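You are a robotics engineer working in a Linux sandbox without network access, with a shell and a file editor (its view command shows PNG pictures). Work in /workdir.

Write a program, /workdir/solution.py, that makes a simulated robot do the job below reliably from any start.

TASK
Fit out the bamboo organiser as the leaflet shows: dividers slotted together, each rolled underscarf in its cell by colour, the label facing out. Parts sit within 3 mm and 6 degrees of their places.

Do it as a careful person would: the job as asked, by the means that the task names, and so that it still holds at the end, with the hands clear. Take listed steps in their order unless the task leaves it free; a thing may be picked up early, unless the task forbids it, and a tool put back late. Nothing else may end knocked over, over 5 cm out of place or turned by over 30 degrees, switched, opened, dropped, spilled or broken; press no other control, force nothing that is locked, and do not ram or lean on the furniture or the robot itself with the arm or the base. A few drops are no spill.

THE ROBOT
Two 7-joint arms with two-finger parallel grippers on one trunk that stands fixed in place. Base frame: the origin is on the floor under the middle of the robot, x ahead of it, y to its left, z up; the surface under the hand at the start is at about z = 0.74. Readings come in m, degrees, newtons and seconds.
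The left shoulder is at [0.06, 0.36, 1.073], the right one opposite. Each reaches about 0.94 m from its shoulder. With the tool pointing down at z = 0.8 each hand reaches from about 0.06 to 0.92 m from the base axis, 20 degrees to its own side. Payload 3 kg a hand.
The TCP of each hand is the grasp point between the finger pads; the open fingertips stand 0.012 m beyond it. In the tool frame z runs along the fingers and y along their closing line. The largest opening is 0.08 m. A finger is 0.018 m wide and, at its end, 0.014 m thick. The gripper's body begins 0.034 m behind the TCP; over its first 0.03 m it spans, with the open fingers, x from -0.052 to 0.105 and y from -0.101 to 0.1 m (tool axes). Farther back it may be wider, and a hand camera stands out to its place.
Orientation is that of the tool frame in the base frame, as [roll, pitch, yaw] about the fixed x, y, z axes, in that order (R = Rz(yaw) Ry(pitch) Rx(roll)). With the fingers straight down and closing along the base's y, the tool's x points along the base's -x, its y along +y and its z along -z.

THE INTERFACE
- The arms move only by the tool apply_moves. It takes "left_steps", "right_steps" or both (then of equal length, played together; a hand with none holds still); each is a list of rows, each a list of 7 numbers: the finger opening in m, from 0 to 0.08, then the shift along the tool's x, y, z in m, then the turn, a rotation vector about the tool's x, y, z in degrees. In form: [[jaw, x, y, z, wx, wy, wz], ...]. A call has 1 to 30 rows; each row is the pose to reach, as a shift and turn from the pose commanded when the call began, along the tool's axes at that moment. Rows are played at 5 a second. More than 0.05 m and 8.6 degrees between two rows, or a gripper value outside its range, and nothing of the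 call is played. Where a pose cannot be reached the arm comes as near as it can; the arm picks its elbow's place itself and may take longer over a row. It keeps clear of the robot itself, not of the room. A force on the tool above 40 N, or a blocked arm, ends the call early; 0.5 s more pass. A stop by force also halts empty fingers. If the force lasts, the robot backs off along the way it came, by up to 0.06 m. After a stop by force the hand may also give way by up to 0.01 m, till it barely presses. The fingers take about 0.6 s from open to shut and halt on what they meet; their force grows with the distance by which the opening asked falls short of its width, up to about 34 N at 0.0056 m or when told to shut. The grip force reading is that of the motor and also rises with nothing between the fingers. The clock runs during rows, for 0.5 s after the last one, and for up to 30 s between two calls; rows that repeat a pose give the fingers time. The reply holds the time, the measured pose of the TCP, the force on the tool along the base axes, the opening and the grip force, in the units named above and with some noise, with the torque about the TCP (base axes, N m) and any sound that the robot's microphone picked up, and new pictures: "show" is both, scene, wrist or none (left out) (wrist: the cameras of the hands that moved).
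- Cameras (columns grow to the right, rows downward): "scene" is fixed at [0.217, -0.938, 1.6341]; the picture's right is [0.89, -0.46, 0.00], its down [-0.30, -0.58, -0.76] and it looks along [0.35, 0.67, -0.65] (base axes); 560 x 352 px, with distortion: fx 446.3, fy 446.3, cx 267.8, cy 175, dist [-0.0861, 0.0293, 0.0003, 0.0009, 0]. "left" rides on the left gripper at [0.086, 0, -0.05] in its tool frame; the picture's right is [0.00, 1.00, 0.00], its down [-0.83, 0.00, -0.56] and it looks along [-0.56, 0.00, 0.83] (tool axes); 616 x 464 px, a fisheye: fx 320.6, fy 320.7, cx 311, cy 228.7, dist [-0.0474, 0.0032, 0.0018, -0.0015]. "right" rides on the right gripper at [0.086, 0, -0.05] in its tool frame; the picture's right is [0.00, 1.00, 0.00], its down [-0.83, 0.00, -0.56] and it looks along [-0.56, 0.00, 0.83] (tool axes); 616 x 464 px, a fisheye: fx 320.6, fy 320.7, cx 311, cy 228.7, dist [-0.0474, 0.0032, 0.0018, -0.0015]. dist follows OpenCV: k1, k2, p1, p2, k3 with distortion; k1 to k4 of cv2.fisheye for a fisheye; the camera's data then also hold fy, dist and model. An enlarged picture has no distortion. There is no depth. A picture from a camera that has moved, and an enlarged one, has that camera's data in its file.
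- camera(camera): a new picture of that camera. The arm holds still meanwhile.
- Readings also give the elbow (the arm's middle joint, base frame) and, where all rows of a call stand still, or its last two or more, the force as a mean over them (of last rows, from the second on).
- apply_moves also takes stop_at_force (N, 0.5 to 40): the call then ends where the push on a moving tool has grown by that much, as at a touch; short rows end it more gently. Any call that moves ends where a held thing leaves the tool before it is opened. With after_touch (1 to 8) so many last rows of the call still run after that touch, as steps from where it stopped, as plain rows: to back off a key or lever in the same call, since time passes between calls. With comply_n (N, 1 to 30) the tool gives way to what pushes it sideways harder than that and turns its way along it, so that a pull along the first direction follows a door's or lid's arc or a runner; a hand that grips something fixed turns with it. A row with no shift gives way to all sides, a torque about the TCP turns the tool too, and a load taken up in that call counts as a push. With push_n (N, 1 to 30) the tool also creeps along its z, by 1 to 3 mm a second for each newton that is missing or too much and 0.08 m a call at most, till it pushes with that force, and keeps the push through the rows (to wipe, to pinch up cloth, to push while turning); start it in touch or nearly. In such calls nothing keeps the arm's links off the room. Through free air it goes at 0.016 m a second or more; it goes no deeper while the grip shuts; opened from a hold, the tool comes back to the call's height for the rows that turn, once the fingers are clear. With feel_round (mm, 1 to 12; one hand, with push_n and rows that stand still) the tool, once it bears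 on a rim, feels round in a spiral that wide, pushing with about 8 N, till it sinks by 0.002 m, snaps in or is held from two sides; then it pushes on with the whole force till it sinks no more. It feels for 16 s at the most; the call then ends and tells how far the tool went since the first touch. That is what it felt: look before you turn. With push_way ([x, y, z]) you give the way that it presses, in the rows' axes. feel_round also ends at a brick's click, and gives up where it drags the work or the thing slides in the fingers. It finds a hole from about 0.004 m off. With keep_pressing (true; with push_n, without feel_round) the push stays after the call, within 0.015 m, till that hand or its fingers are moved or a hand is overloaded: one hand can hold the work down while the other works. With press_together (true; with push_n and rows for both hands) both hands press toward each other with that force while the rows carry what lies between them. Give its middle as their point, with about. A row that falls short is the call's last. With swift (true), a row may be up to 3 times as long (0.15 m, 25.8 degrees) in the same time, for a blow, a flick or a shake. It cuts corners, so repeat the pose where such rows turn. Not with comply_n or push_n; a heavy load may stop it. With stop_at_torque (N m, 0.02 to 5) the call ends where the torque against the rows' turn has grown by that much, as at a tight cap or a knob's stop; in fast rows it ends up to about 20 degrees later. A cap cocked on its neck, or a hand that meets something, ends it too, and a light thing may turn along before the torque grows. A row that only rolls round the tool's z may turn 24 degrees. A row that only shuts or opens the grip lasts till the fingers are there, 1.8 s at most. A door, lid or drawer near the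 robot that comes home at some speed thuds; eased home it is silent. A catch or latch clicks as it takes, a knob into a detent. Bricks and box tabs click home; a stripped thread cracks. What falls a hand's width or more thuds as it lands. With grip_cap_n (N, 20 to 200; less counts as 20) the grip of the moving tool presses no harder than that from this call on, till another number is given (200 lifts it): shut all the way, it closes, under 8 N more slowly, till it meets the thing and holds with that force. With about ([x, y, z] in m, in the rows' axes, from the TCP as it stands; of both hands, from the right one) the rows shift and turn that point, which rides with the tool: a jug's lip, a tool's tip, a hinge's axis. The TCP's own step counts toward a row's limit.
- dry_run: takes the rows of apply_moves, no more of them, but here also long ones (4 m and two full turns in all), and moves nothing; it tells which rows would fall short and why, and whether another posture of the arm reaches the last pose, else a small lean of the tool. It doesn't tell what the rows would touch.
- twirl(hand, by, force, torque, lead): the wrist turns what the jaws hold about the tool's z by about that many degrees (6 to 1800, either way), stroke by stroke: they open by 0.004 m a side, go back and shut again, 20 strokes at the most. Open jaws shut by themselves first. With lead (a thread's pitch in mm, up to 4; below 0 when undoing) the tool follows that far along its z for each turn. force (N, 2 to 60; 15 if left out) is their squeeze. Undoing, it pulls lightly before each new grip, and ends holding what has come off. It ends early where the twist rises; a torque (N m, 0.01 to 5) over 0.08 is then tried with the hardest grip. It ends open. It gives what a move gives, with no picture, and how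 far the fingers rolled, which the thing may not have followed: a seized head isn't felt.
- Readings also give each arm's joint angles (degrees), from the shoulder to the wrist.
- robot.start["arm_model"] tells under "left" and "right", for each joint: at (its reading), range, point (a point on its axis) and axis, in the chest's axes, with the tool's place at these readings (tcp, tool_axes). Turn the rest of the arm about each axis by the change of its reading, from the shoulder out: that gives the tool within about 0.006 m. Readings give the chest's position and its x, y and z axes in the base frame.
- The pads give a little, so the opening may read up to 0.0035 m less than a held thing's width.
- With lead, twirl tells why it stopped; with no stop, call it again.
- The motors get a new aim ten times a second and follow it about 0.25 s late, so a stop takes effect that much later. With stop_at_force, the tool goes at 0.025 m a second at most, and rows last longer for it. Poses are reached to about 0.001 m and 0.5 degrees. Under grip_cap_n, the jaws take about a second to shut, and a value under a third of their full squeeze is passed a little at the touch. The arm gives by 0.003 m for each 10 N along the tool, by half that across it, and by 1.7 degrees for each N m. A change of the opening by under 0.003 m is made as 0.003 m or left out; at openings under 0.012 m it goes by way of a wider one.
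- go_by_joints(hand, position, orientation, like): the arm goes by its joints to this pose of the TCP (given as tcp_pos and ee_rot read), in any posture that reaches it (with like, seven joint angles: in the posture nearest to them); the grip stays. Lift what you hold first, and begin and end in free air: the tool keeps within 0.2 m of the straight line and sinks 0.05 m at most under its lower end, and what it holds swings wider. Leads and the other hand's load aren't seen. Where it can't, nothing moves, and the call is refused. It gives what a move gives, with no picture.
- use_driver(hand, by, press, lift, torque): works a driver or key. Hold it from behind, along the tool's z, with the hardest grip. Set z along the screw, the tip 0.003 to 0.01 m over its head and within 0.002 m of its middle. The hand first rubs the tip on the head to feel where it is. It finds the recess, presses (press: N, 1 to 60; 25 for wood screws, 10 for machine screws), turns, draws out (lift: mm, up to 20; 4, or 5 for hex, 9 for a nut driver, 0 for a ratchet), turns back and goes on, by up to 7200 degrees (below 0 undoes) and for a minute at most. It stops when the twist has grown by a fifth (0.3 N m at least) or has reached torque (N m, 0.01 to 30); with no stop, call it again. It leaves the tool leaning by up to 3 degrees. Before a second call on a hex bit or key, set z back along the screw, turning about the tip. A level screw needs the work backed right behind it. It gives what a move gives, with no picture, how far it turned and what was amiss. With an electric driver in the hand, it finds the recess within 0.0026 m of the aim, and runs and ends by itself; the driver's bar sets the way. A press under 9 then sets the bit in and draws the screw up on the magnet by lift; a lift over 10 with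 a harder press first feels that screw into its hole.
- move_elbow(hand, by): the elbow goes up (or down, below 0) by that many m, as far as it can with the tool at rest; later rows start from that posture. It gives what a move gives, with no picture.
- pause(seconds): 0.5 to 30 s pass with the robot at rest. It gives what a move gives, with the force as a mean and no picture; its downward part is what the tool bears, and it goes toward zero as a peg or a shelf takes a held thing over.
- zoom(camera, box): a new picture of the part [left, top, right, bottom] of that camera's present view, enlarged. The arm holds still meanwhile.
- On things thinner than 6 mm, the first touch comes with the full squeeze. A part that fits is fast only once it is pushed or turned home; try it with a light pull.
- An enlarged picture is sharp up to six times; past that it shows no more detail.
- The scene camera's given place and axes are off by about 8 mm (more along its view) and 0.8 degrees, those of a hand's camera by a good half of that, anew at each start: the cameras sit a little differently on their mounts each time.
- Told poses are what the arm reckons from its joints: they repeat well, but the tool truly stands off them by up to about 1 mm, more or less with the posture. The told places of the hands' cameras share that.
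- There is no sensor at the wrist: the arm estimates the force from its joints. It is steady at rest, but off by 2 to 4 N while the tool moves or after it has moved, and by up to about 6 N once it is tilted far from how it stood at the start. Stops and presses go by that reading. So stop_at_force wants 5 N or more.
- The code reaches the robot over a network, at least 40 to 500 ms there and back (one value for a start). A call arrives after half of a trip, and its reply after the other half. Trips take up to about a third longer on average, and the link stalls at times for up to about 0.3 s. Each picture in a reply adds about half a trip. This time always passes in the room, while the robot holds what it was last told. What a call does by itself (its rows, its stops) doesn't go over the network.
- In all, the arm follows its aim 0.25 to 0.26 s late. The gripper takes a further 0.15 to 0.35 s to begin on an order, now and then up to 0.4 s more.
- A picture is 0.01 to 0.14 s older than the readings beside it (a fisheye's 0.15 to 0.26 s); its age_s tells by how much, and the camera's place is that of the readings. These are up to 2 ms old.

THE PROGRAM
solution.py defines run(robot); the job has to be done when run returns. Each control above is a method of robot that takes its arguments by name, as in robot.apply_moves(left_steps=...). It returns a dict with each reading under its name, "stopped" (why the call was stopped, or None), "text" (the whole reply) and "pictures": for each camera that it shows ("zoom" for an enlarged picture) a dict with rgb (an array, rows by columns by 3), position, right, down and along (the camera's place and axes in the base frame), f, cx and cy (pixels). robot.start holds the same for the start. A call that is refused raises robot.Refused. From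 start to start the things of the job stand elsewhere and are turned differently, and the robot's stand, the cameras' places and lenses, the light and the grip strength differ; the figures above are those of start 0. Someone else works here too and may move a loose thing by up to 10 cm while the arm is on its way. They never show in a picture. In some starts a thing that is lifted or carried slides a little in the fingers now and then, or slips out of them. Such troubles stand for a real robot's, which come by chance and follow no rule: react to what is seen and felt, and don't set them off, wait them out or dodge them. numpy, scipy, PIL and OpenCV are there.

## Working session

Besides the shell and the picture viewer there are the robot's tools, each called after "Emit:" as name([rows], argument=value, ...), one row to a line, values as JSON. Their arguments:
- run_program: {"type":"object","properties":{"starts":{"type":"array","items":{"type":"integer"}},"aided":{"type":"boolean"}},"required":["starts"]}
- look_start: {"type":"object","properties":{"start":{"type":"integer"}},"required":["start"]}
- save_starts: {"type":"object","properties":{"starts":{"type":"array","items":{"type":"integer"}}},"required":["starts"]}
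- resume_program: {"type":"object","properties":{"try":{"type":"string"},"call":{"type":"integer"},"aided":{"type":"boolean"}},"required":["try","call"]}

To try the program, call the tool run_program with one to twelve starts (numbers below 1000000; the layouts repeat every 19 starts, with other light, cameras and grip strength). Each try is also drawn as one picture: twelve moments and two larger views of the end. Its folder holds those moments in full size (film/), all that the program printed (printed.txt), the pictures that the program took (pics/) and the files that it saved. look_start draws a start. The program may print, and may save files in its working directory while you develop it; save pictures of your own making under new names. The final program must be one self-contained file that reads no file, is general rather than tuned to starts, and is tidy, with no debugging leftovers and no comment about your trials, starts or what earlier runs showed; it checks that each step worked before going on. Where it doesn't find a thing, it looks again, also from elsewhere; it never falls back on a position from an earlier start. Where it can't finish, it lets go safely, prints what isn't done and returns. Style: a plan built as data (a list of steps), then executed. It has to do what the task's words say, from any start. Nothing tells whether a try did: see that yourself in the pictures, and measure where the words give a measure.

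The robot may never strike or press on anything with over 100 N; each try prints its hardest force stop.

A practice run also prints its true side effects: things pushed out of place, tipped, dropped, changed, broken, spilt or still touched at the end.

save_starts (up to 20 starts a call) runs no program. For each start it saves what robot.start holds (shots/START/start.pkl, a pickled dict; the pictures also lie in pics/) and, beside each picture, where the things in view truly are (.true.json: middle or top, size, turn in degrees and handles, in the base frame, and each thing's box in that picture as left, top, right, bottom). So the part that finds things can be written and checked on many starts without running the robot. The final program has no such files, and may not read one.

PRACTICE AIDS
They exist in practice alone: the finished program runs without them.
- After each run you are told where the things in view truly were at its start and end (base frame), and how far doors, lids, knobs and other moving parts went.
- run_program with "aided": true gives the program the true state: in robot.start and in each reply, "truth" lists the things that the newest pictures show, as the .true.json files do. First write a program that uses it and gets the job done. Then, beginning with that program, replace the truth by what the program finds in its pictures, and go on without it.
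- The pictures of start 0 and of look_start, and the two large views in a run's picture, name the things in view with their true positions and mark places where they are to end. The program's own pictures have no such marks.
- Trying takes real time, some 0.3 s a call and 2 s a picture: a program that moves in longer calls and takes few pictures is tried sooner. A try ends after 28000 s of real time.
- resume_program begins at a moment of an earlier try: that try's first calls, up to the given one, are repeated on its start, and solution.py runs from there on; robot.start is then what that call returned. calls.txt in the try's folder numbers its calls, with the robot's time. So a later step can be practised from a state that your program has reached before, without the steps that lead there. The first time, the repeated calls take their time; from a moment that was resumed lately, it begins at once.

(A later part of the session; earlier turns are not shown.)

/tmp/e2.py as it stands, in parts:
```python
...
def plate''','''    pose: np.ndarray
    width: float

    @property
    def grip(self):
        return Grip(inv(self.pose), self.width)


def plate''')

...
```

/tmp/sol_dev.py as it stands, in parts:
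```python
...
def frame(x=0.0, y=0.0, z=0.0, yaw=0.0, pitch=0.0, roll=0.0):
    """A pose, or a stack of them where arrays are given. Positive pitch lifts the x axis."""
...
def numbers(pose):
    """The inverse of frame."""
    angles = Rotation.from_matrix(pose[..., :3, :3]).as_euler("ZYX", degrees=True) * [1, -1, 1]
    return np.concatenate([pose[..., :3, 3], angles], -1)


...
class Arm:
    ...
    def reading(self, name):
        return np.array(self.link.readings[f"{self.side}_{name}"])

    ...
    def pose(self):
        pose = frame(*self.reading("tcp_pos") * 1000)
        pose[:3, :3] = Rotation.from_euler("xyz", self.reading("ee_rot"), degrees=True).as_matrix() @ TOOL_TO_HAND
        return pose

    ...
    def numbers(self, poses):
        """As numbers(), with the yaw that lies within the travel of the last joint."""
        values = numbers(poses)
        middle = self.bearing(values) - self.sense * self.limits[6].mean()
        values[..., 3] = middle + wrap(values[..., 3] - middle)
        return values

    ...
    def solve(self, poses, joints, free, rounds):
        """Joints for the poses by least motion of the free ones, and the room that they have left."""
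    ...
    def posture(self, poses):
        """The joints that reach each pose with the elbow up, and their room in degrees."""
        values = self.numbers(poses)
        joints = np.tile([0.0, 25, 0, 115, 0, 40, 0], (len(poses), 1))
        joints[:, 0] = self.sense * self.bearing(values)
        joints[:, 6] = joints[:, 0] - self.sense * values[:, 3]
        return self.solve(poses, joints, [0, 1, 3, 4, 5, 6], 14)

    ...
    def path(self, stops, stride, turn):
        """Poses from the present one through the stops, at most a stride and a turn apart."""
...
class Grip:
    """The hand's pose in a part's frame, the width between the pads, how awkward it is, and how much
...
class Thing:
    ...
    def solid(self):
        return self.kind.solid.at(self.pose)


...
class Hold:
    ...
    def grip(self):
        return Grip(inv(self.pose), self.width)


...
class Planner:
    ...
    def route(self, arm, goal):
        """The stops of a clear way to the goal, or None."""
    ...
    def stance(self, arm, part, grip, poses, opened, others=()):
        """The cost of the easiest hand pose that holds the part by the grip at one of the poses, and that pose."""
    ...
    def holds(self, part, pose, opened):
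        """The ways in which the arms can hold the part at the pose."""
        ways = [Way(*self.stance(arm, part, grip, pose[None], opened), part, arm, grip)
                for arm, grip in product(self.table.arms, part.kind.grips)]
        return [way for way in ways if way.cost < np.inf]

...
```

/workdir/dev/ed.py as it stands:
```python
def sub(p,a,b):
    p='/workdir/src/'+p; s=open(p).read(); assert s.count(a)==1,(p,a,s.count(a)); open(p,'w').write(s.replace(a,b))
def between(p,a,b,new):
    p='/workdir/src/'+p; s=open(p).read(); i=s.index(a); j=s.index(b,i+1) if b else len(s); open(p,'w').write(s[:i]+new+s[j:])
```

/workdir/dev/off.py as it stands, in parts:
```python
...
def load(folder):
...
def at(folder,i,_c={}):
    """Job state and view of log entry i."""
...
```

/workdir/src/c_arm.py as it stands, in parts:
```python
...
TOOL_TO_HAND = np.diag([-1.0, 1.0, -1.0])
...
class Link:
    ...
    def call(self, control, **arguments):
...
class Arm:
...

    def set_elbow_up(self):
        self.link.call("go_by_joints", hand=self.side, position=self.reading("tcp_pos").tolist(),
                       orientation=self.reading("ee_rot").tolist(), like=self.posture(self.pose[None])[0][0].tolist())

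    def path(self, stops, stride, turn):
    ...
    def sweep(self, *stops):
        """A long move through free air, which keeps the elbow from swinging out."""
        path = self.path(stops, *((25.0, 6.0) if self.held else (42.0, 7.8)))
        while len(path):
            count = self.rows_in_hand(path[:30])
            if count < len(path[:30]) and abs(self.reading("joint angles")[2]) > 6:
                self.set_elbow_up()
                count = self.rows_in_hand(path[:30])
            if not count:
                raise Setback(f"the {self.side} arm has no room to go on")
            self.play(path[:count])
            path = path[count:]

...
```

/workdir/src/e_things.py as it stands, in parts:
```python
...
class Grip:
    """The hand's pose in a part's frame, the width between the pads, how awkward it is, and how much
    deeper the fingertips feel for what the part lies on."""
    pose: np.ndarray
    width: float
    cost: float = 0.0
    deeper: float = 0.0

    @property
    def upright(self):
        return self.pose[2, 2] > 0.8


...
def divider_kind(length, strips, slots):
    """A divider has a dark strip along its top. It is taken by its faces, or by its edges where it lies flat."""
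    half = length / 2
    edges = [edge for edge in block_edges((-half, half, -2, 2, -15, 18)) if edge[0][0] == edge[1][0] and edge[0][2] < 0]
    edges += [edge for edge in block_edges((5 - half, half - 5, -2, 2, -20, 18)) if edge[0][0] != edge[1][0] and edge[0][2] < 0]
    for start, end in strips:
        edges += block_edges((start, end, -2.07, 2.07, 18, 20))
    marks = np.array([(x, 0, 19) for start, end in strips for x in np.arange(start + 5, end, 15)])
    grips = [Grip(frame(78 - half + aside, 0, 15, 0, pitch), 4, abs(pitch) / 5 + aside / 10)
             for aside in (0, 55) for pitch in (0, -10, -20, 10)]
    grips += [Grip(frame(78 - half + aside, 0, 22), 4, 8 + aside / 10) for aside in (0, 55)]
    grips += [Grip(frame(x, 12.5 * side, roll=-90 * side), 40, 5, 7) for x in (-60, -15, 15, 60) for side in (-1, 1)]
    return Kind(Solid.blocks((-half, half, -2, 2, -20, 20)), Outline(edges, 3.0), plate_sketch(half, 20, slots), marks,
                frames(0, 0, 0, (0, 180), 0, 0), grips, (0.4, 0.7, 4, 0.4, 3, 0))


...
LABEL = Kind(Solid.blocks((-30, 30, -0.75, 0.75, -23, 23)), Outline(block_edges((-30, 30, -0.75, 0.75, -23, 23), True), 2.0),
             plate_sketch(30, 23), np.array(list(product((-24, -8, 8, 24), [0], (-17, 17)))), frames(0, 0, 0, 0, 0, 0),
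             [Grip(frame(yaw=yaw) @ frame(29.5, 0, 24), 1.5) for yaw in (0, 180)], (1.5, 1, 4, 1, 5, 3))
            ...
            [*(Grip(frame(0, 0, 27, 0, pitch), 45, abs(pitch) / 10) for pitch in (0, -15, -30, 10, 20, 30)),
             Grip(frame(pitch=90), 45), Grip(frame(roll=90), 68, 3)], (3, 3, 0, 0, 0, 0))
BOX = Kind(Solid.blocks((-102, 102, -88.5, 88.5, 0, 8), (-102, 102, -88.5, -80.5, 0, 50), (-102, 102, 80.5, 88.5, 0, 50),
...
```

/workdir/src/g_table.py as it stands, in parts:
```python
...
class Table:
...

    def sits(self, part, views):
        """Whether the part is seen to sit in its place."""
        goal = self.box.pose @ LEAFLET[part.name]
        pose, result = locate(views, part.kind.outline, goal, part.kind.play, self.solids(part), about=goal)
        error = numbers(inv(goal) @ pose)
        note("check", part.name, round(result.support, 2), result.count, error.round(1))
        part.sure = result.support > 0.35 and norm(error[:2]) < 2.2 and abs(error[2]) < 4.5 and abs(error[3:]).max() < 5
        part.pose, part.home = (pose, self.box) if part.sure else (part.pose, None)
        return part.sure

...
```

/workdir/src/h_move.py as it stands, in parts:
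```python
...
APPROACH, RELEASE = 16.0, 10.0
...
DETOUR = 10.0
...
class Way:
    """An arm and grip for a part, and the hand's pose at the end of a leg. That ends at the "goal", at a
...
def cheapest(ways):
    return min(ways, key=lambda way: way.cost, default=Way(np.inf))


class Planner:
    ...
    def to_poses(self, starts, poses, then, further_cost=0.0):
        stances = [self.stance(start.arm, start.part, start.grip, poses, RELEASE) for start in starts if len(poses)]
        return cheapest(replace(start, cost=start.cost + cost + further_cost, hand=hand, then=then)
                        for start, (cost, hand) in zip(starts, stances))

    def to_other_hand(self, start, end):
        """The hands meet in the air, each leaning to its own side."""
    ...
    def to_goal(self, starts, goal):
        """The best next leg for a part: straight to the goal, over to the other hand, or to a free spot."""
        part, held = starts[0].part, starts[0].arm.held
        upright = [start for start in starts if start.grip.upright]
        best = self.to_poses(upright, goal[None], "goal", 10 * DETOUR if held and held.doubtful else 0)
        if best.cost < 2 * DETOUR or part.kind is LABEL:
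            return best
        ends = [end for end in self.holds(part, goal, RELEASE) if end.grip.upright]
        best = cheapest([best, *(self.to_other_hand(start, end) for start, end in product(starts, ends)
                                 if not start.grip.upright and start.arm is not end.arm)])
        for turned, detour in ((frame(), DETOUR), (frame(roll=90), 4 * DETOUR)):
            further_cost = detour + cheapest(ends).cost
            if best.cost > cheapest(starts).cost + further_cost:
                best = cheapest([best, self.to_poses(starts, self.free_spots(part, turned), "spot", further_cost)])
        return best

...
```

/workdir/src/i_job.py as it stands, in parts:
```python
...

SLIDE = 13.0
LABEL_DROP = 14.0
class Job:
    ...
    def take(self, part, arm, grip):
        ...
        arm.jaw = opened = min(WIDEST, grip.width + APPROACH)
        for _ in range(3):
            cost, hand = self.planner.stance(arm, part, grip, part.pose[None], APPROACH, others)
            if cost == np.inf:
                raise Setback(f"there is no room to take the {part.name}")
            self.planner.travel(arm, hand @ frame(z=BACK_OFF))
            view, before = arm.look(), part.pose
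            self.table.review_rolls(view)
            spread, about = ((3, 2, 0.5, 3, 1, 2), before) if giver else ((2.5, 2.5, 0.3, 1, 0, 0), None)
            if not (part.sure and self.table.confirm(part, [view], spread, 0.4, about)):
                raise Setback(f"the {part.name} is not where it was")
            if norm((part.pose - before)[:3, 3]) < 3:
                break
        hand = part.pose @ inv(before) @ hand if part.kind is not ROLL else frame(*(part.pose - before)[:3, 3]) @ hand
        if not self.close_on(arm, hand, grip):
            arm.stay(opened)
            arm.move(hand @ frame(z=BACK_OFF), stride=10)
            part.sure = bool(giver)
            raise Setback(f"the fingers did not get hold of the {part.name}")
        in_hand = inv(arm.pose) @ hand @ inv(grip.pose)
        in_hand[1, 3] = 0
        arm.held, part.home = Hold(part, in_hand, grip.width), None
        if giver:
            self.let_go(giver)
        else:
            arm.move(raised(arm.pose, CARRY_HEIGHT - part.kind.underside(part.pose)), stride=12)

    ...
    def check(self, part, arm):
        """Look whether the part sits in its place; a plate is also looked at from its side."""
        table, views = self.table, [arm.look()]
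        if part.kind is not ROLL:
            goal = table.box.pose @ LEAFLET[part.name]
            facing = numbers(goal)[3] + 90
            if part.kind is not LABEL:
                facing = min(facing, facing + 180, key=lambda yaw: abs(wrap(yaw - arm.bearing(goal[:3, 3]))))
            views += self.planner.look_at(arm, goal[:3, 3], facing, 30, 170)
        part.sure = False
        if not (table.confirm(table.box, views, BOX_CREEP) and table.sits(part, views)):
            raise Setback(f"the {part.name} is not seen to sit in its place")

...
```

View /tmp/m.png

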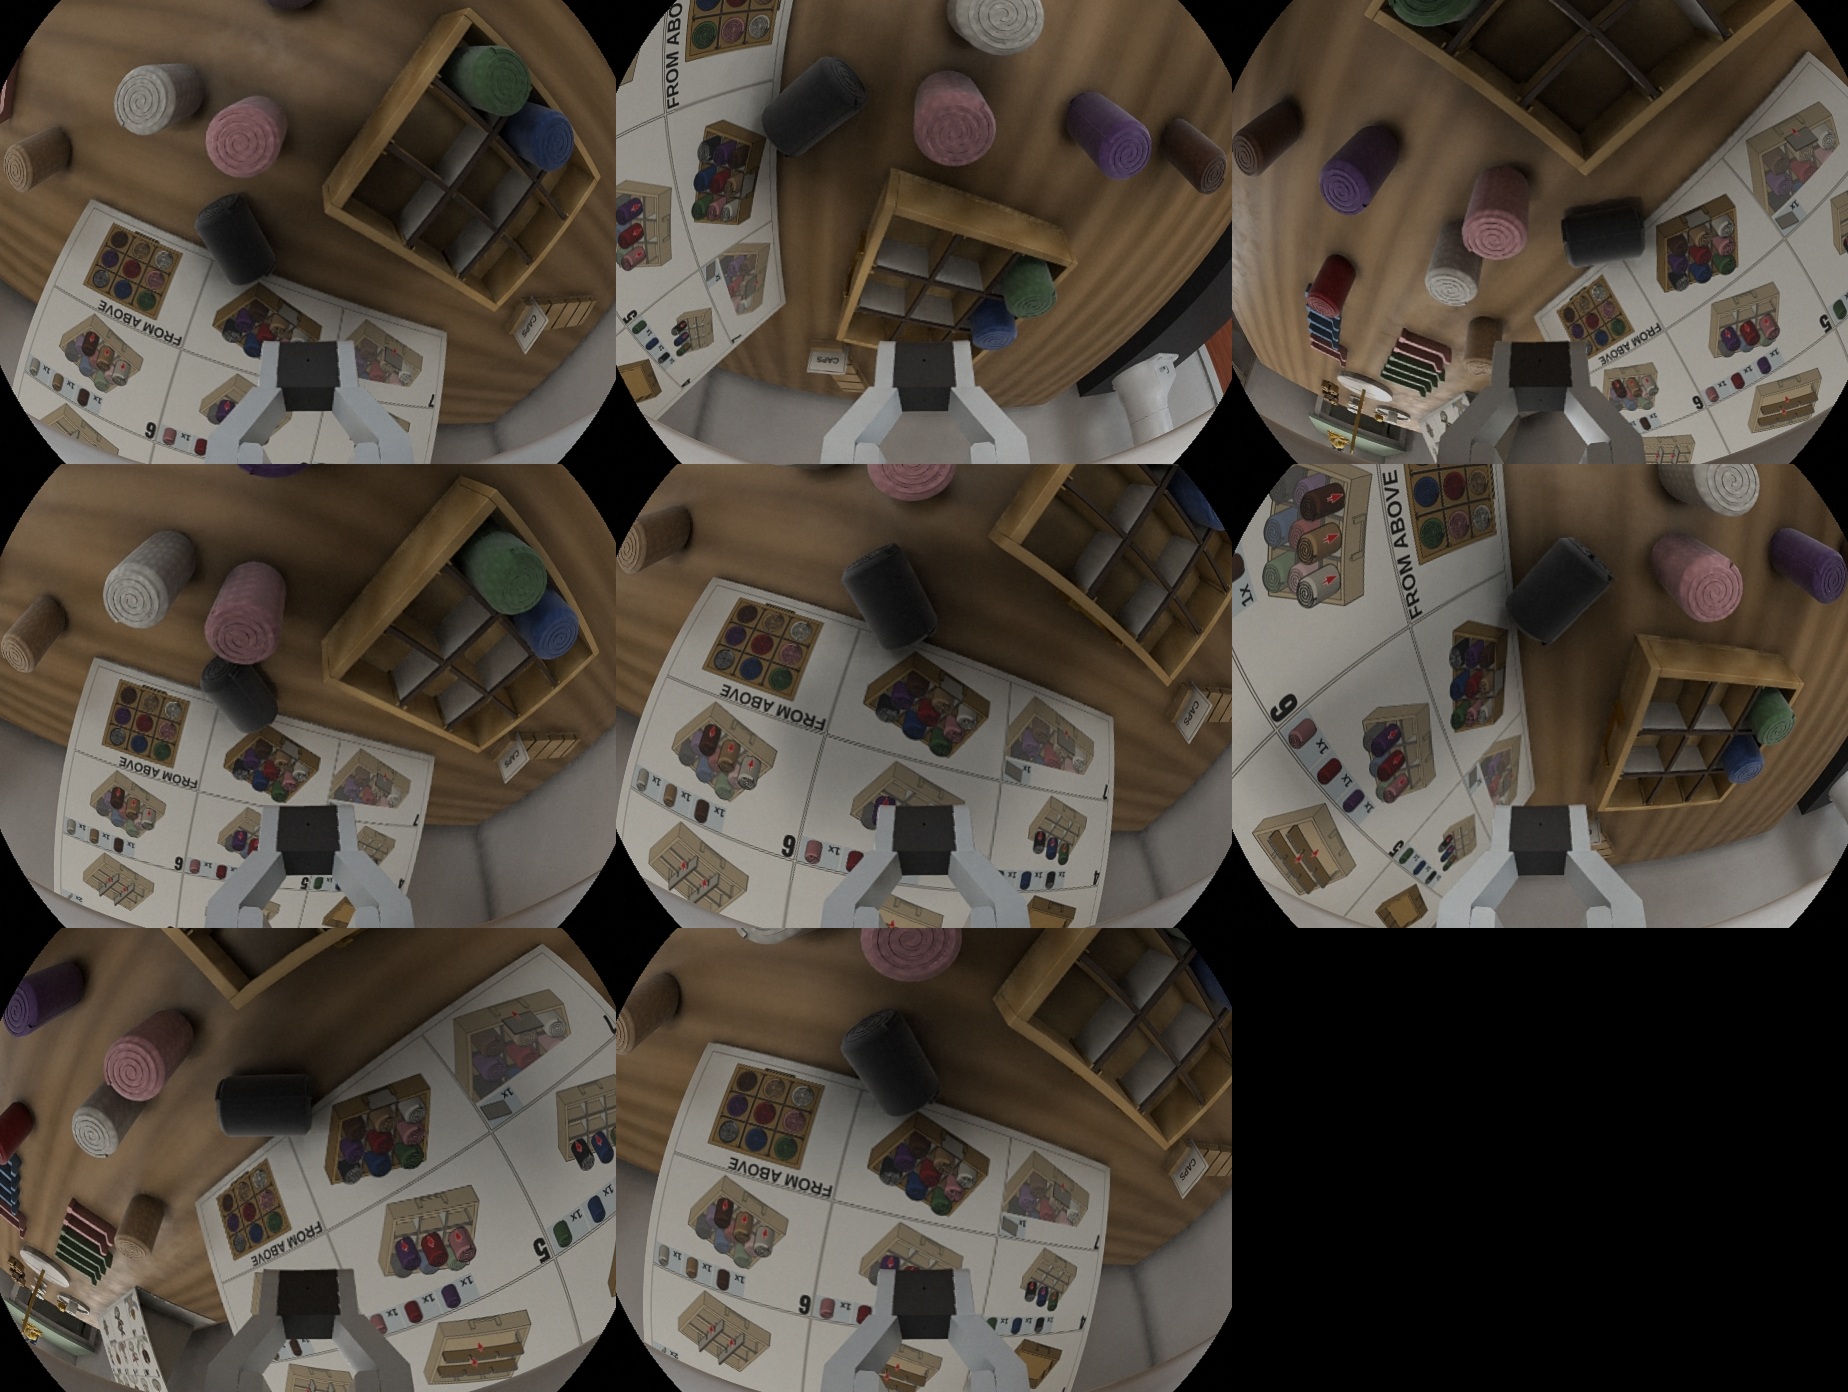

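```bash
cd /workdir/dev; cat > t45.py <<'E'
import pickle,glob,sys,numpy as np
sys.path.insert(0,'/workdir')
for f in sorted(glob.glob('/workdir/runs/0*_start*')):
    try: L=pickle.load(open(f+'/log.pkl','rb'))
    except Exception as e: continue
    takes=0; ev=[]; t0=None
    for i,e in enumerate(L):
        n,kw,r=e[:3]
        if n=='apply_moves':
            for s in ('left','right'):
                rows=kw.get(s+'_steps')
                if rows and len(rows)<=3 and rows[-1][0]==0 and not any(rows[-1][1:]) and 'show' not in kw and r.get(s+'_width',0)>0.0008:
                    takes+=1; t0=r['clock']; w=r[s+'_width']
            if r.get('stopped') and 'left the tool' in r['stopped']: ev.append((i,round(w*1000),round(r['clock']-t0,1),takes))
    if takes>3: print(f[14:],takes,ev)
E
python t45.py
```

```text
Traceback (most recent call last):
  File "/workdir/dev/t45.py", line 14, in <module>
    if r.get('stopped') and 'left the tool' in r['stopped']: ev.append((i,round(w*1000),round(r['clock']-t0,1),takes))
                                                                                ^
NameError: name 'w' is not defined. Did you mean: 'kw'?
```

```bash
cd /workdir/dev; sed -i 's/takes=0; ev=\[\]; t0=None/takes=0; ev=[]; t0=0; w=0/' t45.py; python t45.py | awk '{printf "%s | ", $0} END{print ""}' | sed 's/_start/:/g'
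```

```text
012:0 11 [] | 013:0 13 [] | 013:2 16 [] | 013:3 14 [] | 013:4 15 [] | 014:1 13 [] | 014:10 15 [] | 014:11 14 [] | 014:5 14 [] | 014:6 14 [] | 014:7 14 [] | 014:8 14 [] | 014:9 14 [] | 015:1 15 [] | 015:12 15 [] | 015:13 15 [] | 015:14 14 [] | 015:15 14 [] | 015:16 15 [] | 015:17 14 [] | 015:18 15 [(51, 4, 6.5, 2), (233, 45, 1.9, 9)] | 015:20 16 [] | 015:22 14 [(118, 44, 2.8, 7)] | 015:7 14 [] | 015:9 14 [] | 016:57 13 [(159, 45, 1.7, 9)] | 016:59 5 [] | 016:60 4 [] | 016:62 4 [] | 016:63 14 [] | 016:64 13 [] | 016:66 5 [(36, 4, 2.3, 1), (49, 4, 1.8, 2)] | 016:67 12 [] | 016:71 14 [] | 016:72 14 [] | 017:76 8 [] | 017:77 6 [] | 017:78 7 [] | 017:79 8 [] | 017:80 7 [] | 017:81 4 [] | 018:84 19 [] | 018:85 22 [(53, 4, 1.9, 2), (214, 44, 1.4, 13), (293, 44, 5.5, 19)] | 018:86 5 [] | 018:87 22 [] | 018:88 23 [] | 018:89 10 [(88, 4, 4.8, 4)] | 
```

```bash
cd /workdir/dev; cat t42.py; cat > t46.py <<'E'
from off import *
import warnings; warnings.simplefilter('ignore')
for run,i,name in [('017_start81',57,'second long divider'),('017_start81',73,'second long divider'),('017_start81',103,'first long divider'),('017_start82',49,'second long divider'),('017_start82',76,'first long divider'),('017_start83',49,'second long divider')]:
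    job,v=at('/workdir/runs/'+run,i); T=job.table; P=job.planner
    p=T.parts[name]
    if not p.sure: job,v=at('/workdir/runs/'+run,i+1); T=job.table; P=job.planner; p=T.parts[name]
    half=p.kind.solid.halves[0,0]
    print(run,i,numbers(p.pose),p.sure)
    out=[]
    for x,z,pitch,ask in product((-half+6,-half+20,-50,0,50,half-20,half-6),(22,16),(-45,-25,0,25,45),(-30,-15,0,15,30)):
      for flip in (0,180):
        g=Grip(frame(roll=flip)@frame(x,0,z,0,pitch)@frame(roll=ask),4)
        c,h=P.stance(job.left,p,g,p.pose[None],16+abs(ask)/4)
        if c<np.inf: out.append((round(c,1),x,z,pitch,ask,flip))
    out.sort(); print(len(out),[tuple(map(float,o)) for o in out[:4]],' aligned:',[tuple(map(float,o)) for o in out if o[4]==0][:3])
    print('  regular',[(round(w.cost,1),numbers(w.grip.pose)) for w in sorted(P.holds(p,p.pose,16),key=lambda w:w.cost)[:2]])
E
time python t46.py
```

```text
from sim import *
D=states(); stub(); R=np.random.default_rng(int(sys.argv[2])); names=list(LEAFLET)
for it in range(int(sys.argv[3])):
    n=R.choice(list(D)); sim,job=make(D[n]); T=job.table
    k=R.integers(4,13) if sys.argv[1]=='roll' else R.integers(0,4)
    for nm in names[:k]: T.parts[nm].pose=T.box.pose@LEAFLET[nm]; T.parts[nm].home=T.box
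    part=T.parts[names[k]]; a=part.pose[:2,3]; b=(T.box.pose@LEAFLET[part.name])[:2,3]; part.home=None
    while True:
        xy=a+(b-a)*R.random()+R.normal(0,40,2)
        turned=frame(yaw=R.uniform(0,360) if part.kind is ROLL else numbers(part.pose)[3]+R.normal(0,25),roll=R.choice([-90,90]))
        pose=frame(*xy,TABLE-part.kind.underside(turned))@turned
        if part.kind.solid.gaps(pose[None],T.fixtures[1:]+T.solids(part))[0]>0: break
    part.pose=pose; out=[]; traced(job,out); t0=time.time()
    gap=part.kind.solid.gaps(pose[None],T.fixtures[1:]+T.solids(part))[0]
    try: job.fit_in(part.name)
    except Setback as e: out.append('[%s]'%e+(str([a.numbers(a.pose).round(0) for a in job.arms])+str([a.reading('joint angles').round(0) for a in job.arms]) if 'neither' not in str(e) else ''))
    print(n,part.name,numbers(pose).round(0),'gap',round(gap),' '.join(out),'calls',sim.calls,round(time.time()-t0),flush=True)
017_start81 57 [ 720.3   251.12  791.6   -14.68   -2.58 -102.28] True
12 [(3.7, -87.5, 22.0, 25.0, -30.0, 180.0), (3.9, -73.5, 22.0, 25.0, -30.0, 180.0), (4.2, -87.5, 16.0, 25.0, -30.0, 180.0), (4.5, -73.5, 16.0, 25.0, -30.0, 180.0)]  aligned: []
  regular [(np.float64(8.4), array([-60. , -12.5,   0. ,   0. ,  -0. ,  90. ])), (np.float64(9.2), array([-15. , -12.5,   0. ,   0. ,  -0. ,  90. ]))]
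017_start81 73 [ 730.41  243.98  783.18  -11.58   -7.45 -126.15] True
64 [(2.6, -87.5, 22.0, 25.0, -30.0, 180.0), (2.8, -87.5, 16.0, 25.0, -30.0, 180.0), (2.8, -87.5, 22.0, 45.0, -30.0, 180.0), (2.9, -87.5, 16.0, 45.0, -30.0, 180.0)]  aligned: [(6.2, -87.5, 22.0, 25.0, 0.0, 180.0), (7.1, 87.5, 22.0, -25.0, 0.0, 180.0), (23.6, -87.5, 16.0, 25.0, 0.0, 180.0)]
  regular []
017_start81 103 [721.25 358.98 759.7  -15.95  -0.02  84.29] True
0 []  aligned: []
  regular [(np.float64(7.0), array([-60. ,  12.5,   0. ,   0. ,  -0. , -90. ])), (np.float64(7.3), array([ 60. ,  12.5,   0. ,   0. ,  -0. , -90. ]))]
017_start82 49 [686.5  277.82 776.95  -3.    10.61   2.22] True
124 [(1.7, -87.5, 22.0, -25.0, 15.0, 0.0), (1.9, -87.5, 22.0, 0.0, 15.0, 0.0), (2.0, -87.5, 22.0, -25.0, 0.0, 0.0), (2.1, -87.5, 16.0, -25.0, 15.0, 0.0)]  aligned: [(2.0, -87.5, 22.0, -25.0, 0.0, 0.0), (2.1, -87.5, 16.0, 0.0, 0.0, 0.0), (2.1, -87.5, 22.0, 0.0, 0.0, 0.0)]
  regular []
017_start82 76 [644.53 376.06 755.77  -0.61   7.68 -85.46] True
0 []  aligned: []
  regular [(np.float64(9.9), array([-60. , -12.5,   0. ,   0. ,  -0. ,  90. ])), (np.float64(10.9), array([ 60. ,  12.5,   0. ,   0. ,  -0. , -90. ]))]
017_start83 49 [518.7  434.18 775.77  -7.01  -0.77  38.43] True
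169 [(1.9, 87.5, 16.0, -25.0, -15.0, 0.0), (1.9, 87.5, 16.0, 0.0, -30.0, 0.0), (1.9, 87.5, 22.0, 0.0, -30.0, 0.0), (2.0, 87.5, 16.0, -25.0, -30.0, 0.0)]  aligned: [(2.4, 87.5, 22.0, 0.0, 0.0, 0.0), (3.3, -87.5, 22.0, 0.0, 0.0, 0.0), (3.5, 87.5, 16.0, 0.0, 0.0, 0.0)]
  regular []
real	0m4.044s
user	0m4.139s
sys	0m0.080s
```

View /tmp/m81.png

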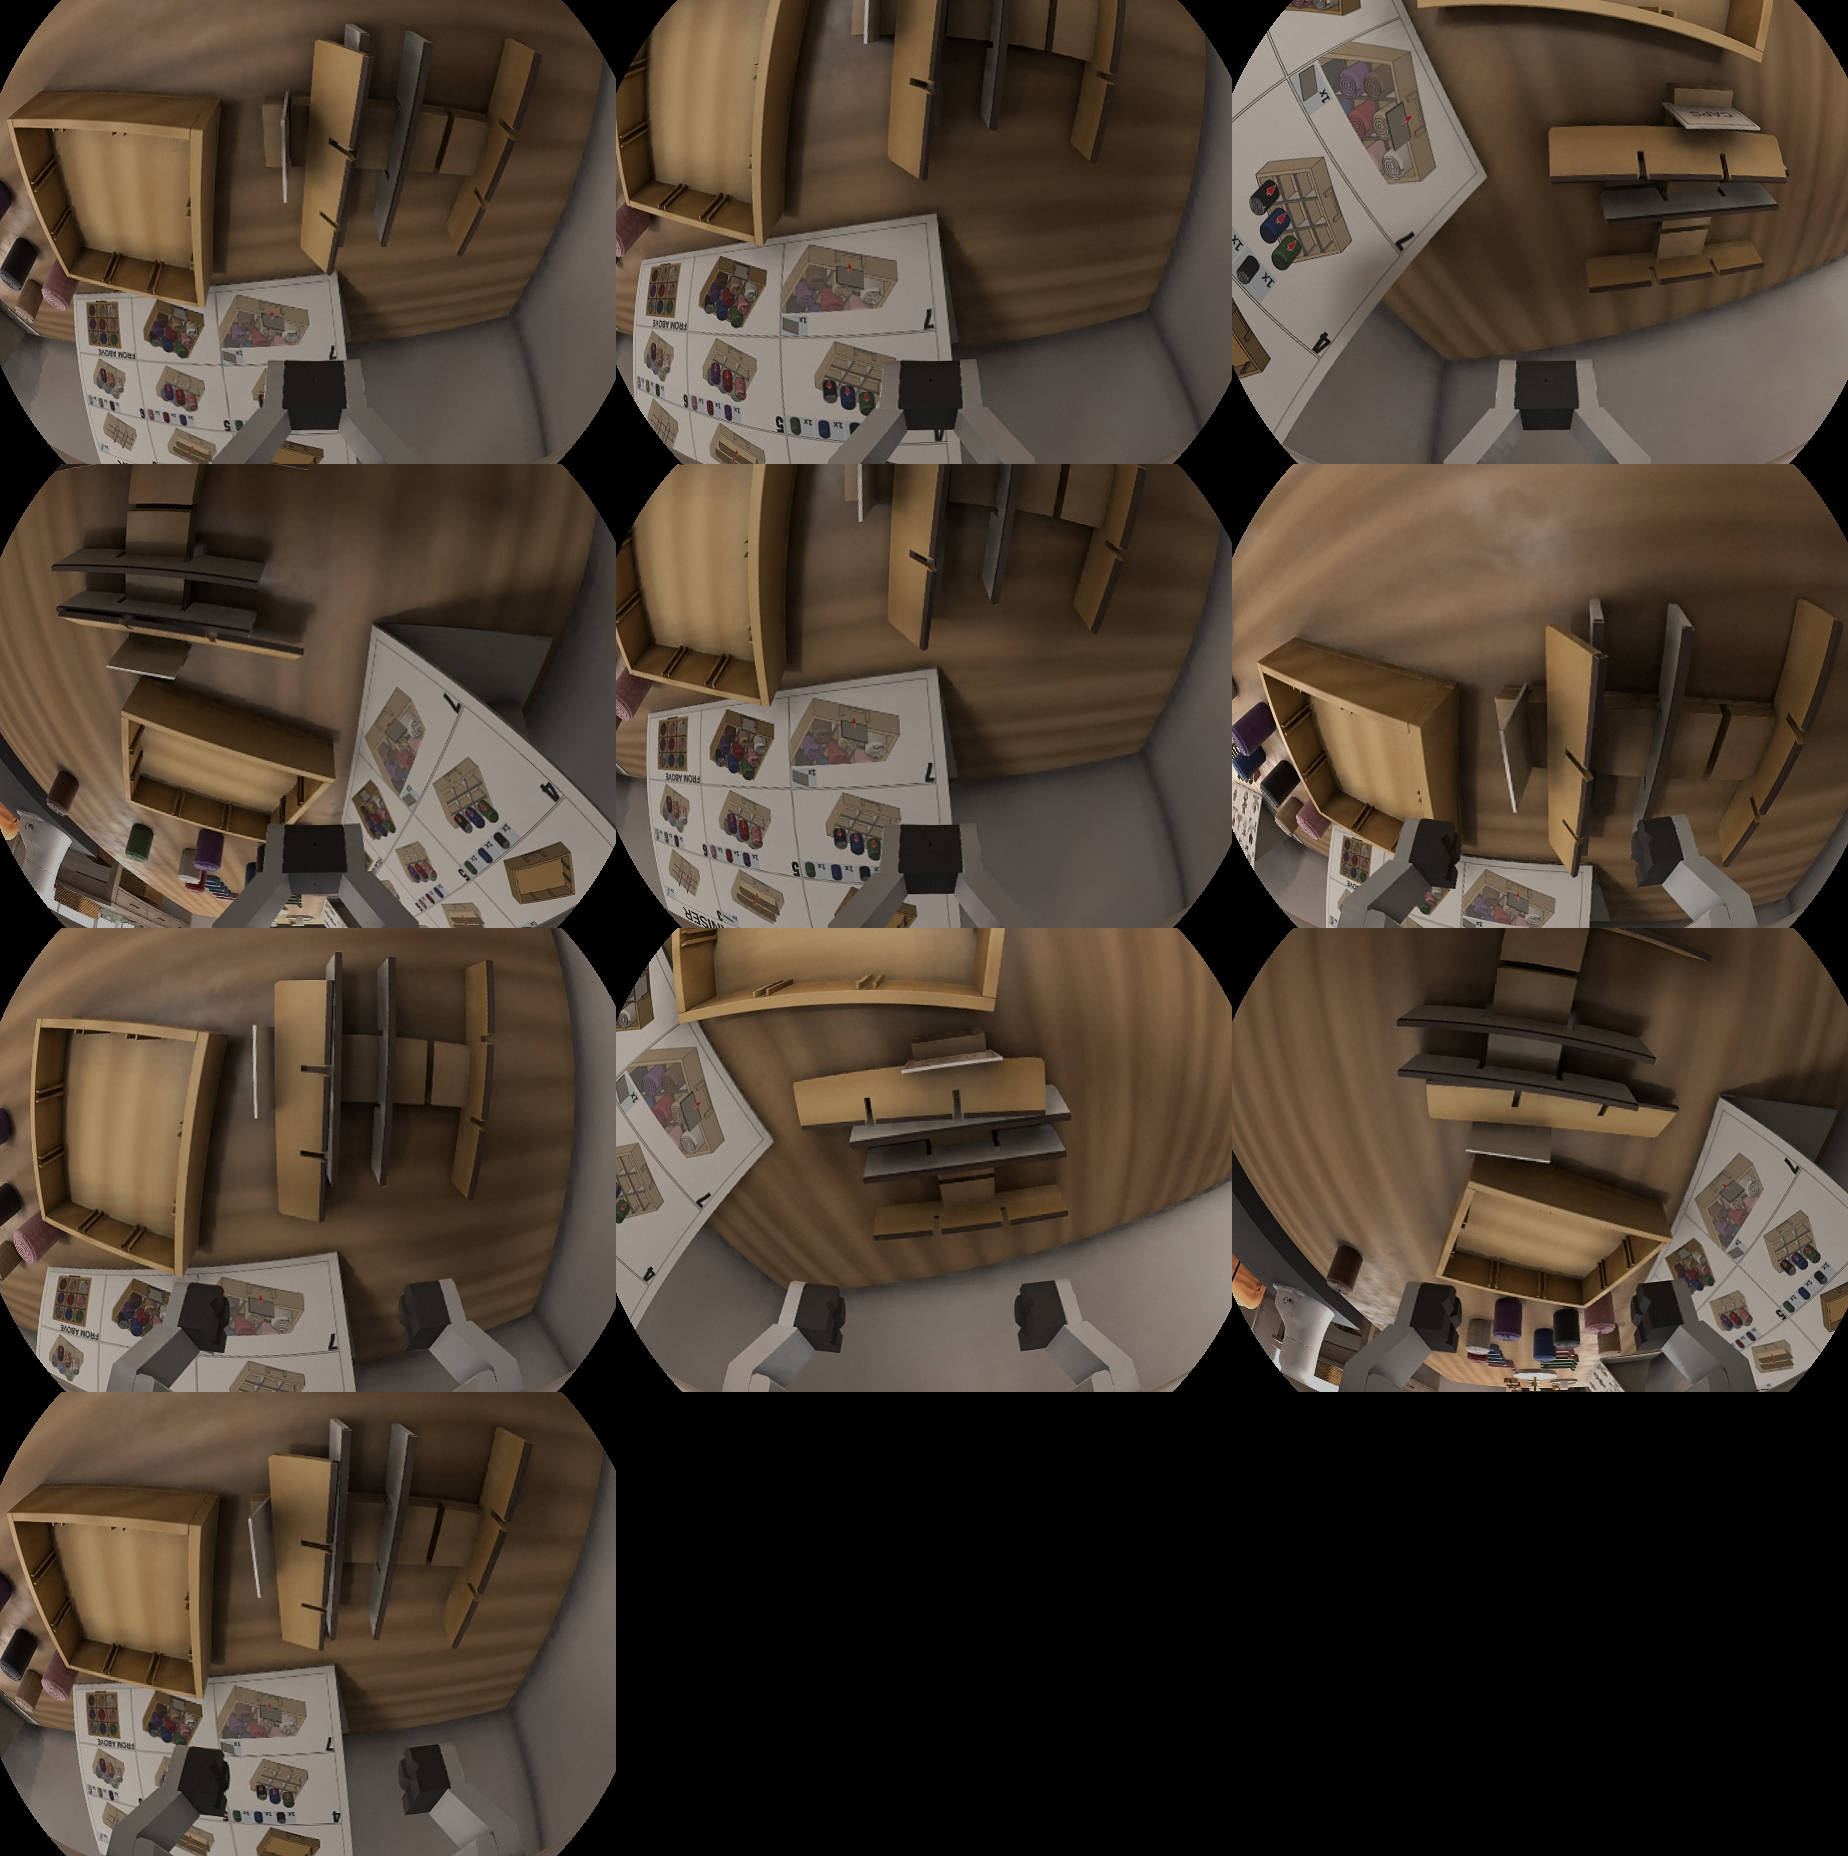

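```bash
cd /workdir/dev; cat sim.py; python - <<'E'
from off import *
job,v=at('/workdir/runs/018_start86',107)
a=job.left; a.held=None
stops=job.planner.route(a,a.rest); print([numbers(s) for s in stops])
path=a.path(stops,42,7.8); j=a.reading('joint angles')[None]
print(a.posture(a.pose[None]))
for p in path[:5]:
    j,room=a.solve(p[None],j,list(range(7)),4); print(numbers(p),j,room)
E
```

```text
from off import *
import sol_dev as S
class Sim:
    class Refused(Exception): pass
    def __init__(s,start):
        s.start=start; s.r={k:v for k,v in start.items() if k not in('pictures','truth')}; s.calls=0; s.rows=0; s.gj=0; s.maxel=0; s.mingap=99
    def setup(s,job): s.job=job
    def put(s,side,J):
        A=getattr(s.job,side); tcp,hand,piv,_=A.forward(J[None])
        s.r[side+'_joint angles']=J.tolist(); s.maxel=max(s.maxel,piv[0,3,1]); return tcp[0],hand[0]
    def apply_moves(s,show=None,stop_at_force=None,**kw):
        s.r=dict(s.r); s.r['stopped']=None; s.calls+=1
        for key,rows in kw.items():
            side=key.split('_')[0]; A=getattr(s.job,side); P0=A.pose; J=A.reading('joint angles'); prev=np.zeros(7)
            assert len(rows)<=30
            for row in np.array(rows):
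                s.rows+=1
                assert norm(row[1:4]-prev[1:4])<=.05 and (Rotation.from_rotvec(row[4:],degrees=True)*Rotation.from_rotvec(prev[4:],degrees=True).inv()).magnitude()<np.radians(8.6); prev=row
                D=frame(*row[1:4]@TOOL_TO_HAND*1000); D[:3,:3]=Rotation.from_rotvec(row[4:]@TOOL_TO_HAND,degrees=True).as_matrix()
                P=P0@D; Js,room=A.solve(P[None],J[None],list(range(7)),6); J=Js[0]; s.put(side,J)
                if room[0]<0: s.r['stopped']='sim: out of reach or elbow'; break
            s.r[side+'_tcp_pos']=(P[:3,3]/1000).tolist(); s.r[side+'_ee_rot']=Rotation.from_matrix(P[:3,:3]@TOOL_TO_HAND).as_euler('xyz',degrees=True).tolist()
            if row[0]>0: s.r[side+'_width']=row[0]
            elif s.r[side+'_width']>0.0105 and not A.held: s.r[side+'_width']=0.068 if s.r[side+'_width']>0.079 else s.r[side+'_width']-0.016
        return s.r
    def go_by_joints(s,hand,position,orientation,like):
        s.r=dict(s.r); s.gj+=1; s.put(hand,np.array(like)); return s.r
class V0:
    def __init__(s,arm): s.arm=arm; s.hand=arm.pose
def states():
    p='/workdir/dev/states.pkl'
    D=pickle.load(open(p,'rb')) if os.path.exists(p) else {}
    for n,f in sorted(surveys().items()):
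        if n in D: continue
        link,A,V,truth=load(f); T=Table([A['left'],A['right']]); views=V['left']+V['right']
        T.settle(T.box,T.find_box(V['left'][:3])); T.find_fixtures(V['left'][:3]+V['right'][:5])
        T.calibrate(A['left'],V['left'][:7],20); T.calibrate(A['right'],V['right'],1)
        T.find_fixtures(views); T.find_rolls(views); T.find_rack(V['left'][:7]); T.find_holder(views)
        D[n]=dict(start=link.robot.start,poses={t.name:t.pose for t in T.things()},fix=[(f.centres,f.halves,f.directions) for f in T.fixtures],wall=A['left'].elbow_limit+135)
        pickle.dump(D,open(p,'wb'))
    return D
def make(d):
    sim=Sim(d['start']); job=Job(sim); sim.setup(job); T=job.table
    for t in [T.box,T.rack,*T.parts.values()]: t.pose,t.sure=d['poses'][t.name].copy(),True
    T.fixtures=[Solid(*f) for f in d['fix']]
    for a in job.arms: a.elbow_limit=d['wall']-135
    return sim,job
def stub():
    Job.lower_label=lambda s,arm,aim,seat,*a:(arm.move(aim(72,0,5.5),aim(50,0,5.5),aim(seat)),True)[1]; Arm.look=lambda s:V0(s); Table.review_rolls=lambda *a:None; Table.confirm=lambda *a,**k:True
    S.locate=lambda views,o,pose,*a,**k:(pose,Fit(np.zeros(6),1,100,np.zeros(6)))
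def traced(job,out):
    for nm in('take','set_down','hand_over'):
        def f(*a,nm=nm,ch=getattr(job,nm)):
            if nm=='take':
                part,arm,grip=a; p=np.degrees(np.arcsin(grip.pose[2,0])); out.append(arm.side[0].upper()+('e' if grip.width in(40,68) else '%.0f'%p if abs(p)>1 else ''))
            else: out.append({'set_down':'v','hand_over':'>'}[nm])
            return ch(*a)
        setattr(job,nm,f)
if __name__=='__main__':
    D=states(); stub()
    for n,d in D.items():
        if len(sys.argv)>1 and str(n) not in sys.argv[1:]: continue
        sim,job=make(d); t0=time.time(); out=[]; traced(job,out)
        for step in PLAN[1:]:
            try: step.action(job,*step.arguments)
            except Setback as e: out.append('[%s: %s]'%(step.name,e)); job.give_up()
        print(n,' '.join(out),'calls',sim.calls,'gj',sim.gj,'elbow',round(sim.maxel-d['wall']),round(time.time()-t0),flush=True)
[array([ 548.6, -158.9,  901.2,  -10.5,   -3.2,   19.4]), array([ 380.  ,  359.92, 1180.  ,    0.  ,   -0.  ,    0.  ]), array([ 440.  ,  359.92, 1180.  ,    0.  ,   -0.  ,    0.  ])]
(array([[ 47.24,  70.92,   0.  ,  28.44, -13.63,  94.85,  36.71]]), array([-1.56]))
[ 578.6 -158.9  901.2  -10.5   -3.2   19.4] [[ 49.19  86.69  -1.77  -0.51 -12.01 108.13  35.48]] [-30.51]
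[ 548.6 -158.9  901.2  -10.5   -3.2   19.4] [[ 50.82  92.59  -1.74 -11.48 -11.98 113.5   36.23]] [-41.48]
[ 537.36 -124.31  919.79   -9.8    -2.99   18.11] [[ 49.45  98.87  -1.67 -26.09 -12.03 120.62  34.29]] [-56.09]
[526.12 -89.72 938.37  -9.1   -2.77  16.81] [[ 48.03 103.14  -1.53 -37.31 -12.17 126.39  32.49]] [-67.31]
[514.88 -55.14 956.96  -8.4   -2.56  15.52] [[ 46.52 106.2   -1.36 -46.66 -12.39 131.5   30.67]] [-76.66]
```

```bash
cd /workdir/dev; rm -rf /tmp/src_ctx6; cp -r ../src /tmp/src_ctx6; cat ed.py; cat > /tmp/e1.py <<'E'
from ed import *
sub('c_arm.py','''    def set_elbow_up(self):
        self.link.call("go_by_joints", hand=self.side, position=self.reading("tcp_pos").tolist(),
                       orientation=self.reading("ee_rot").tolist(), like=self.posture(self.pose[None])[0][0].tolist())
''','''    def set_elbow_up(self, pose):
        angles = Rotation.from_matrix(pose[:3, :3] @ TOOL_TO_HAND).as_euler("xyz", degrees=True)
        self.link.call("go_by_joints", hand=self.side, position=(pose[:3, 3] / 1000).tolist(),
                       orientation=angles.tolist(), like=self.posture(pose[None])[0][0].tolist())
''')
sub('c_arm.py','''            if count < len(path[:30]) and abs(self.reading("joint angles")[2]) > 6:
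                self.set_elbow_up()
''','''            if not count or count < len(path[:30]) and abs(self.reading("joint angles")[2]) > 6:
                self.set_elbow_up(self.pose if count else path[0])
''')
sub('e_things.py','''    """The hand's pose in a part's frame, the width between the pads, how awkward it is, and how much
    deeper the fingertips feel for what the part lies on."""
    pose: np.ndarray
    width: float
    cost: float = 0.0
    deeper: float = 0.0

    @property
    def upright(self):
        return self.pose[2, 2] > 0.8
''','''    """The hand's pose in a part's frame, the width between the pads, how awkward it is, how much deeper
    the fingertips feel for what the part lies on, and how far the shutting fingers turn a leaning plate."""
    pose: np.ndarray
    width: float
    cost: float = 0.0
    deeper: float = 0.0
    askew: float = 0.0

    @property
    def rank(self):
        """Whether the hand comes from the part's top (1), its side (0) or its bottom (-1)."""
        return int(self.pose[2, 2] / 0.8)
''')
sub('e_things.py','''    """A divider has a dark strip along its top. It is taken by its faces, or by its edges where it lies flat."""''',
'''    """A divider has a dark strip along its top. It is taken by its faces, by a corner where it leans on
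    something, and by its edges where it lies flat."""''')
sub('e_things.py','''    grips += [Grip(frame(x, 12.5 * side''','''    grips += [Grip(frame(roll=flip) @ frame(x, 0, 18, 0, pitch, askew), 4, 12 + abs(askew) / 4, askew=askew)
              for flip, x, pitch, askew in product((0, 180), (7 - half, 0, half - 7), (-25, 0, 25), (-22, 0, 22))]
    grips += [Grip(frame(x, 12.5 * side''')
sub('e_things.py','''             Grip(frame(pitch=90), 45), Grip(frame(roll=90), 68, 3)]''','''             *(Grip(frame(0, 0, 12, 0, pitch), 45, 4) for pitch in (-65, -45, 45, 65)),
             Grip(frame(pitch=90), 45), Grip(frame(roll=90), 68, 3)]''')
sub('g_table.py','''    def sits(self, part, views):''','''    def sits(self, part, views, within=2.2):''')
sub('g_table.py','norm(error[:2]) < 2.2','norm(error[:2]) < within')
sub('i_job.py','''                table.sits(part, views)
''','''                table.sits(part, views, TOLERANCE)
''')
sub('i_job.py','''SLIDE = 13.0''','''TOLERANCE = 3.0
SLIDE = 13.0''')
sub('i_job.py','''        in_hand = inv(arm.pose) @ hand @ inv(grip.pose)
''','''        in_hand = inv(arm.pose) @ hand @ frame(roll=grip.askew) @ inv(grip.pose)
''')
sub('i_job.py','''((3, 2, 0.5, 3, 1, 2), before)''','''((3, 2, 1.5, 3, 3, 2), before)''')
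between('h_move.py','''        upright = [start for start in starts if start.grip.upright]''','''        for turned, detour in''','''        upright = [start for start in starts if start.grip.rank == 1]
        best = self.to_poses(upright, goal[None], "goal", 10 * DETOUR if held and held.doubtful else 0)
        if best.cost < 2 * DETOUR or part.kind is LABEL:
            return best
        ends = [end for end in self.holds(part, goal, RELEASE) if end.grip.rank == 1]
        halfways = [Way(3 * DETOUR, None, part, arm, grip) for arm, grip in product(self.table.arms, part.kind.grips) if grip.deeper]
        for start, end in sorted(product(starts, ends + halfways), key=lambda pair: pair[0].cost + pair[1].cost):
            if end.grip.rank > start.grip.rank and start.arm is not end.arm and start.cost + end.cost + 5 < best.cost:
                best = cheapest([best, self.to_other_hand(start, end)])
''')
E
PYTHONPATH=. python /tmp/e1.py; sed -n '/def to_goal/,/return best$/p' ../src/h_move.py | head -5; grep -n "upright" ../src/*.py; sed -n '/def to_goal/,/def way/p' ../src/h_move.py
```

```text
def sub(p,a,b):
    p='/workdir/src/'+p; s=open(p).read(); assert s.count(a)==1,(p,a,s.count(a)); open(p,'w').write(s.replace(a,b))
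def between(p,a,b,new):
    p='/workdir/src/'+p; s=open(p).read(); i=s.index(a); j=s.index(b,i+1) if b else len(s); open(p,'w').write(s[:i]+new+s[j:])
    def to_goal(self, starts, goal):
        """The best next leg for a part: straight to the goal, over to the other hand, or to a free spot."""
        part, held = starts[0].part, starts[0].arm.held
        upright = [start for start in starts if start.grip.rank == 1]
        best = self.to_poses(upright, goal[None], "goal", 10 * DETOUR if held and held.doubtful else 0)
../src/g_table.py:125:    def upright_rolls(self, views):
../src/g_table.py:142:        found = self.upright_rolls([view for view in views if view.arm.side == "right"])
../src/h_move.py:130:        upright = [start for start in starts if start.grip.rank == 1]
../src/h_move.py:131:        best = self.to_poses(upright, goal[None], "goal", 10 * DETOUR if held and held.doubtful else 0)
    def to_goal(self, starts, goal):
        """The best next leg for a part: straight to the goal, over to the other hand, or to a free spot."""
        part, held = starts[0].part, starts[0].arm.held
        upright = [start for start in starts if start.grip.rank == 1]
        best = self.to_poses(upright, goal[None], "goal", 10 * DETOUR if held and held.doubtful else 0)
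        if best.cost < 2 * DETOUR or part.kind is LABEL:
            return best
        ends = [end for end in self.holds(part, goal, RELEASE) if end.grip.rank == 1]
        halfways = [Way(3 * DETOUR, None, part, arm, grip) for arm, grip in product(self.table.arms, part.kind.grips) if grip.deeper]
        for start, end in sorted(product(starts, ends + halfways), key=lambda pair: pair[0].cost + pair[1].cost):
            if end.grip.rank > start.grip.rank and start.arm is not end.arm and start.cost + end.cost + 5 < best.cost:
                best = cheapest([best, self.to_other_hand(start, end)])
        for turned, detour in ((frame(), DETOUR), (frame(roll=90), 4 * DETOUR)):
            further_cost = detour + cheapest(ends).cost
            if best.cost > cheapest(starts).cost + further_cost:
                best = cheapest([best, self.to_poses(starts, self.free_spots(part, turned), "spot", further_cost)])
        return best

    def way(self, part, goal):
```

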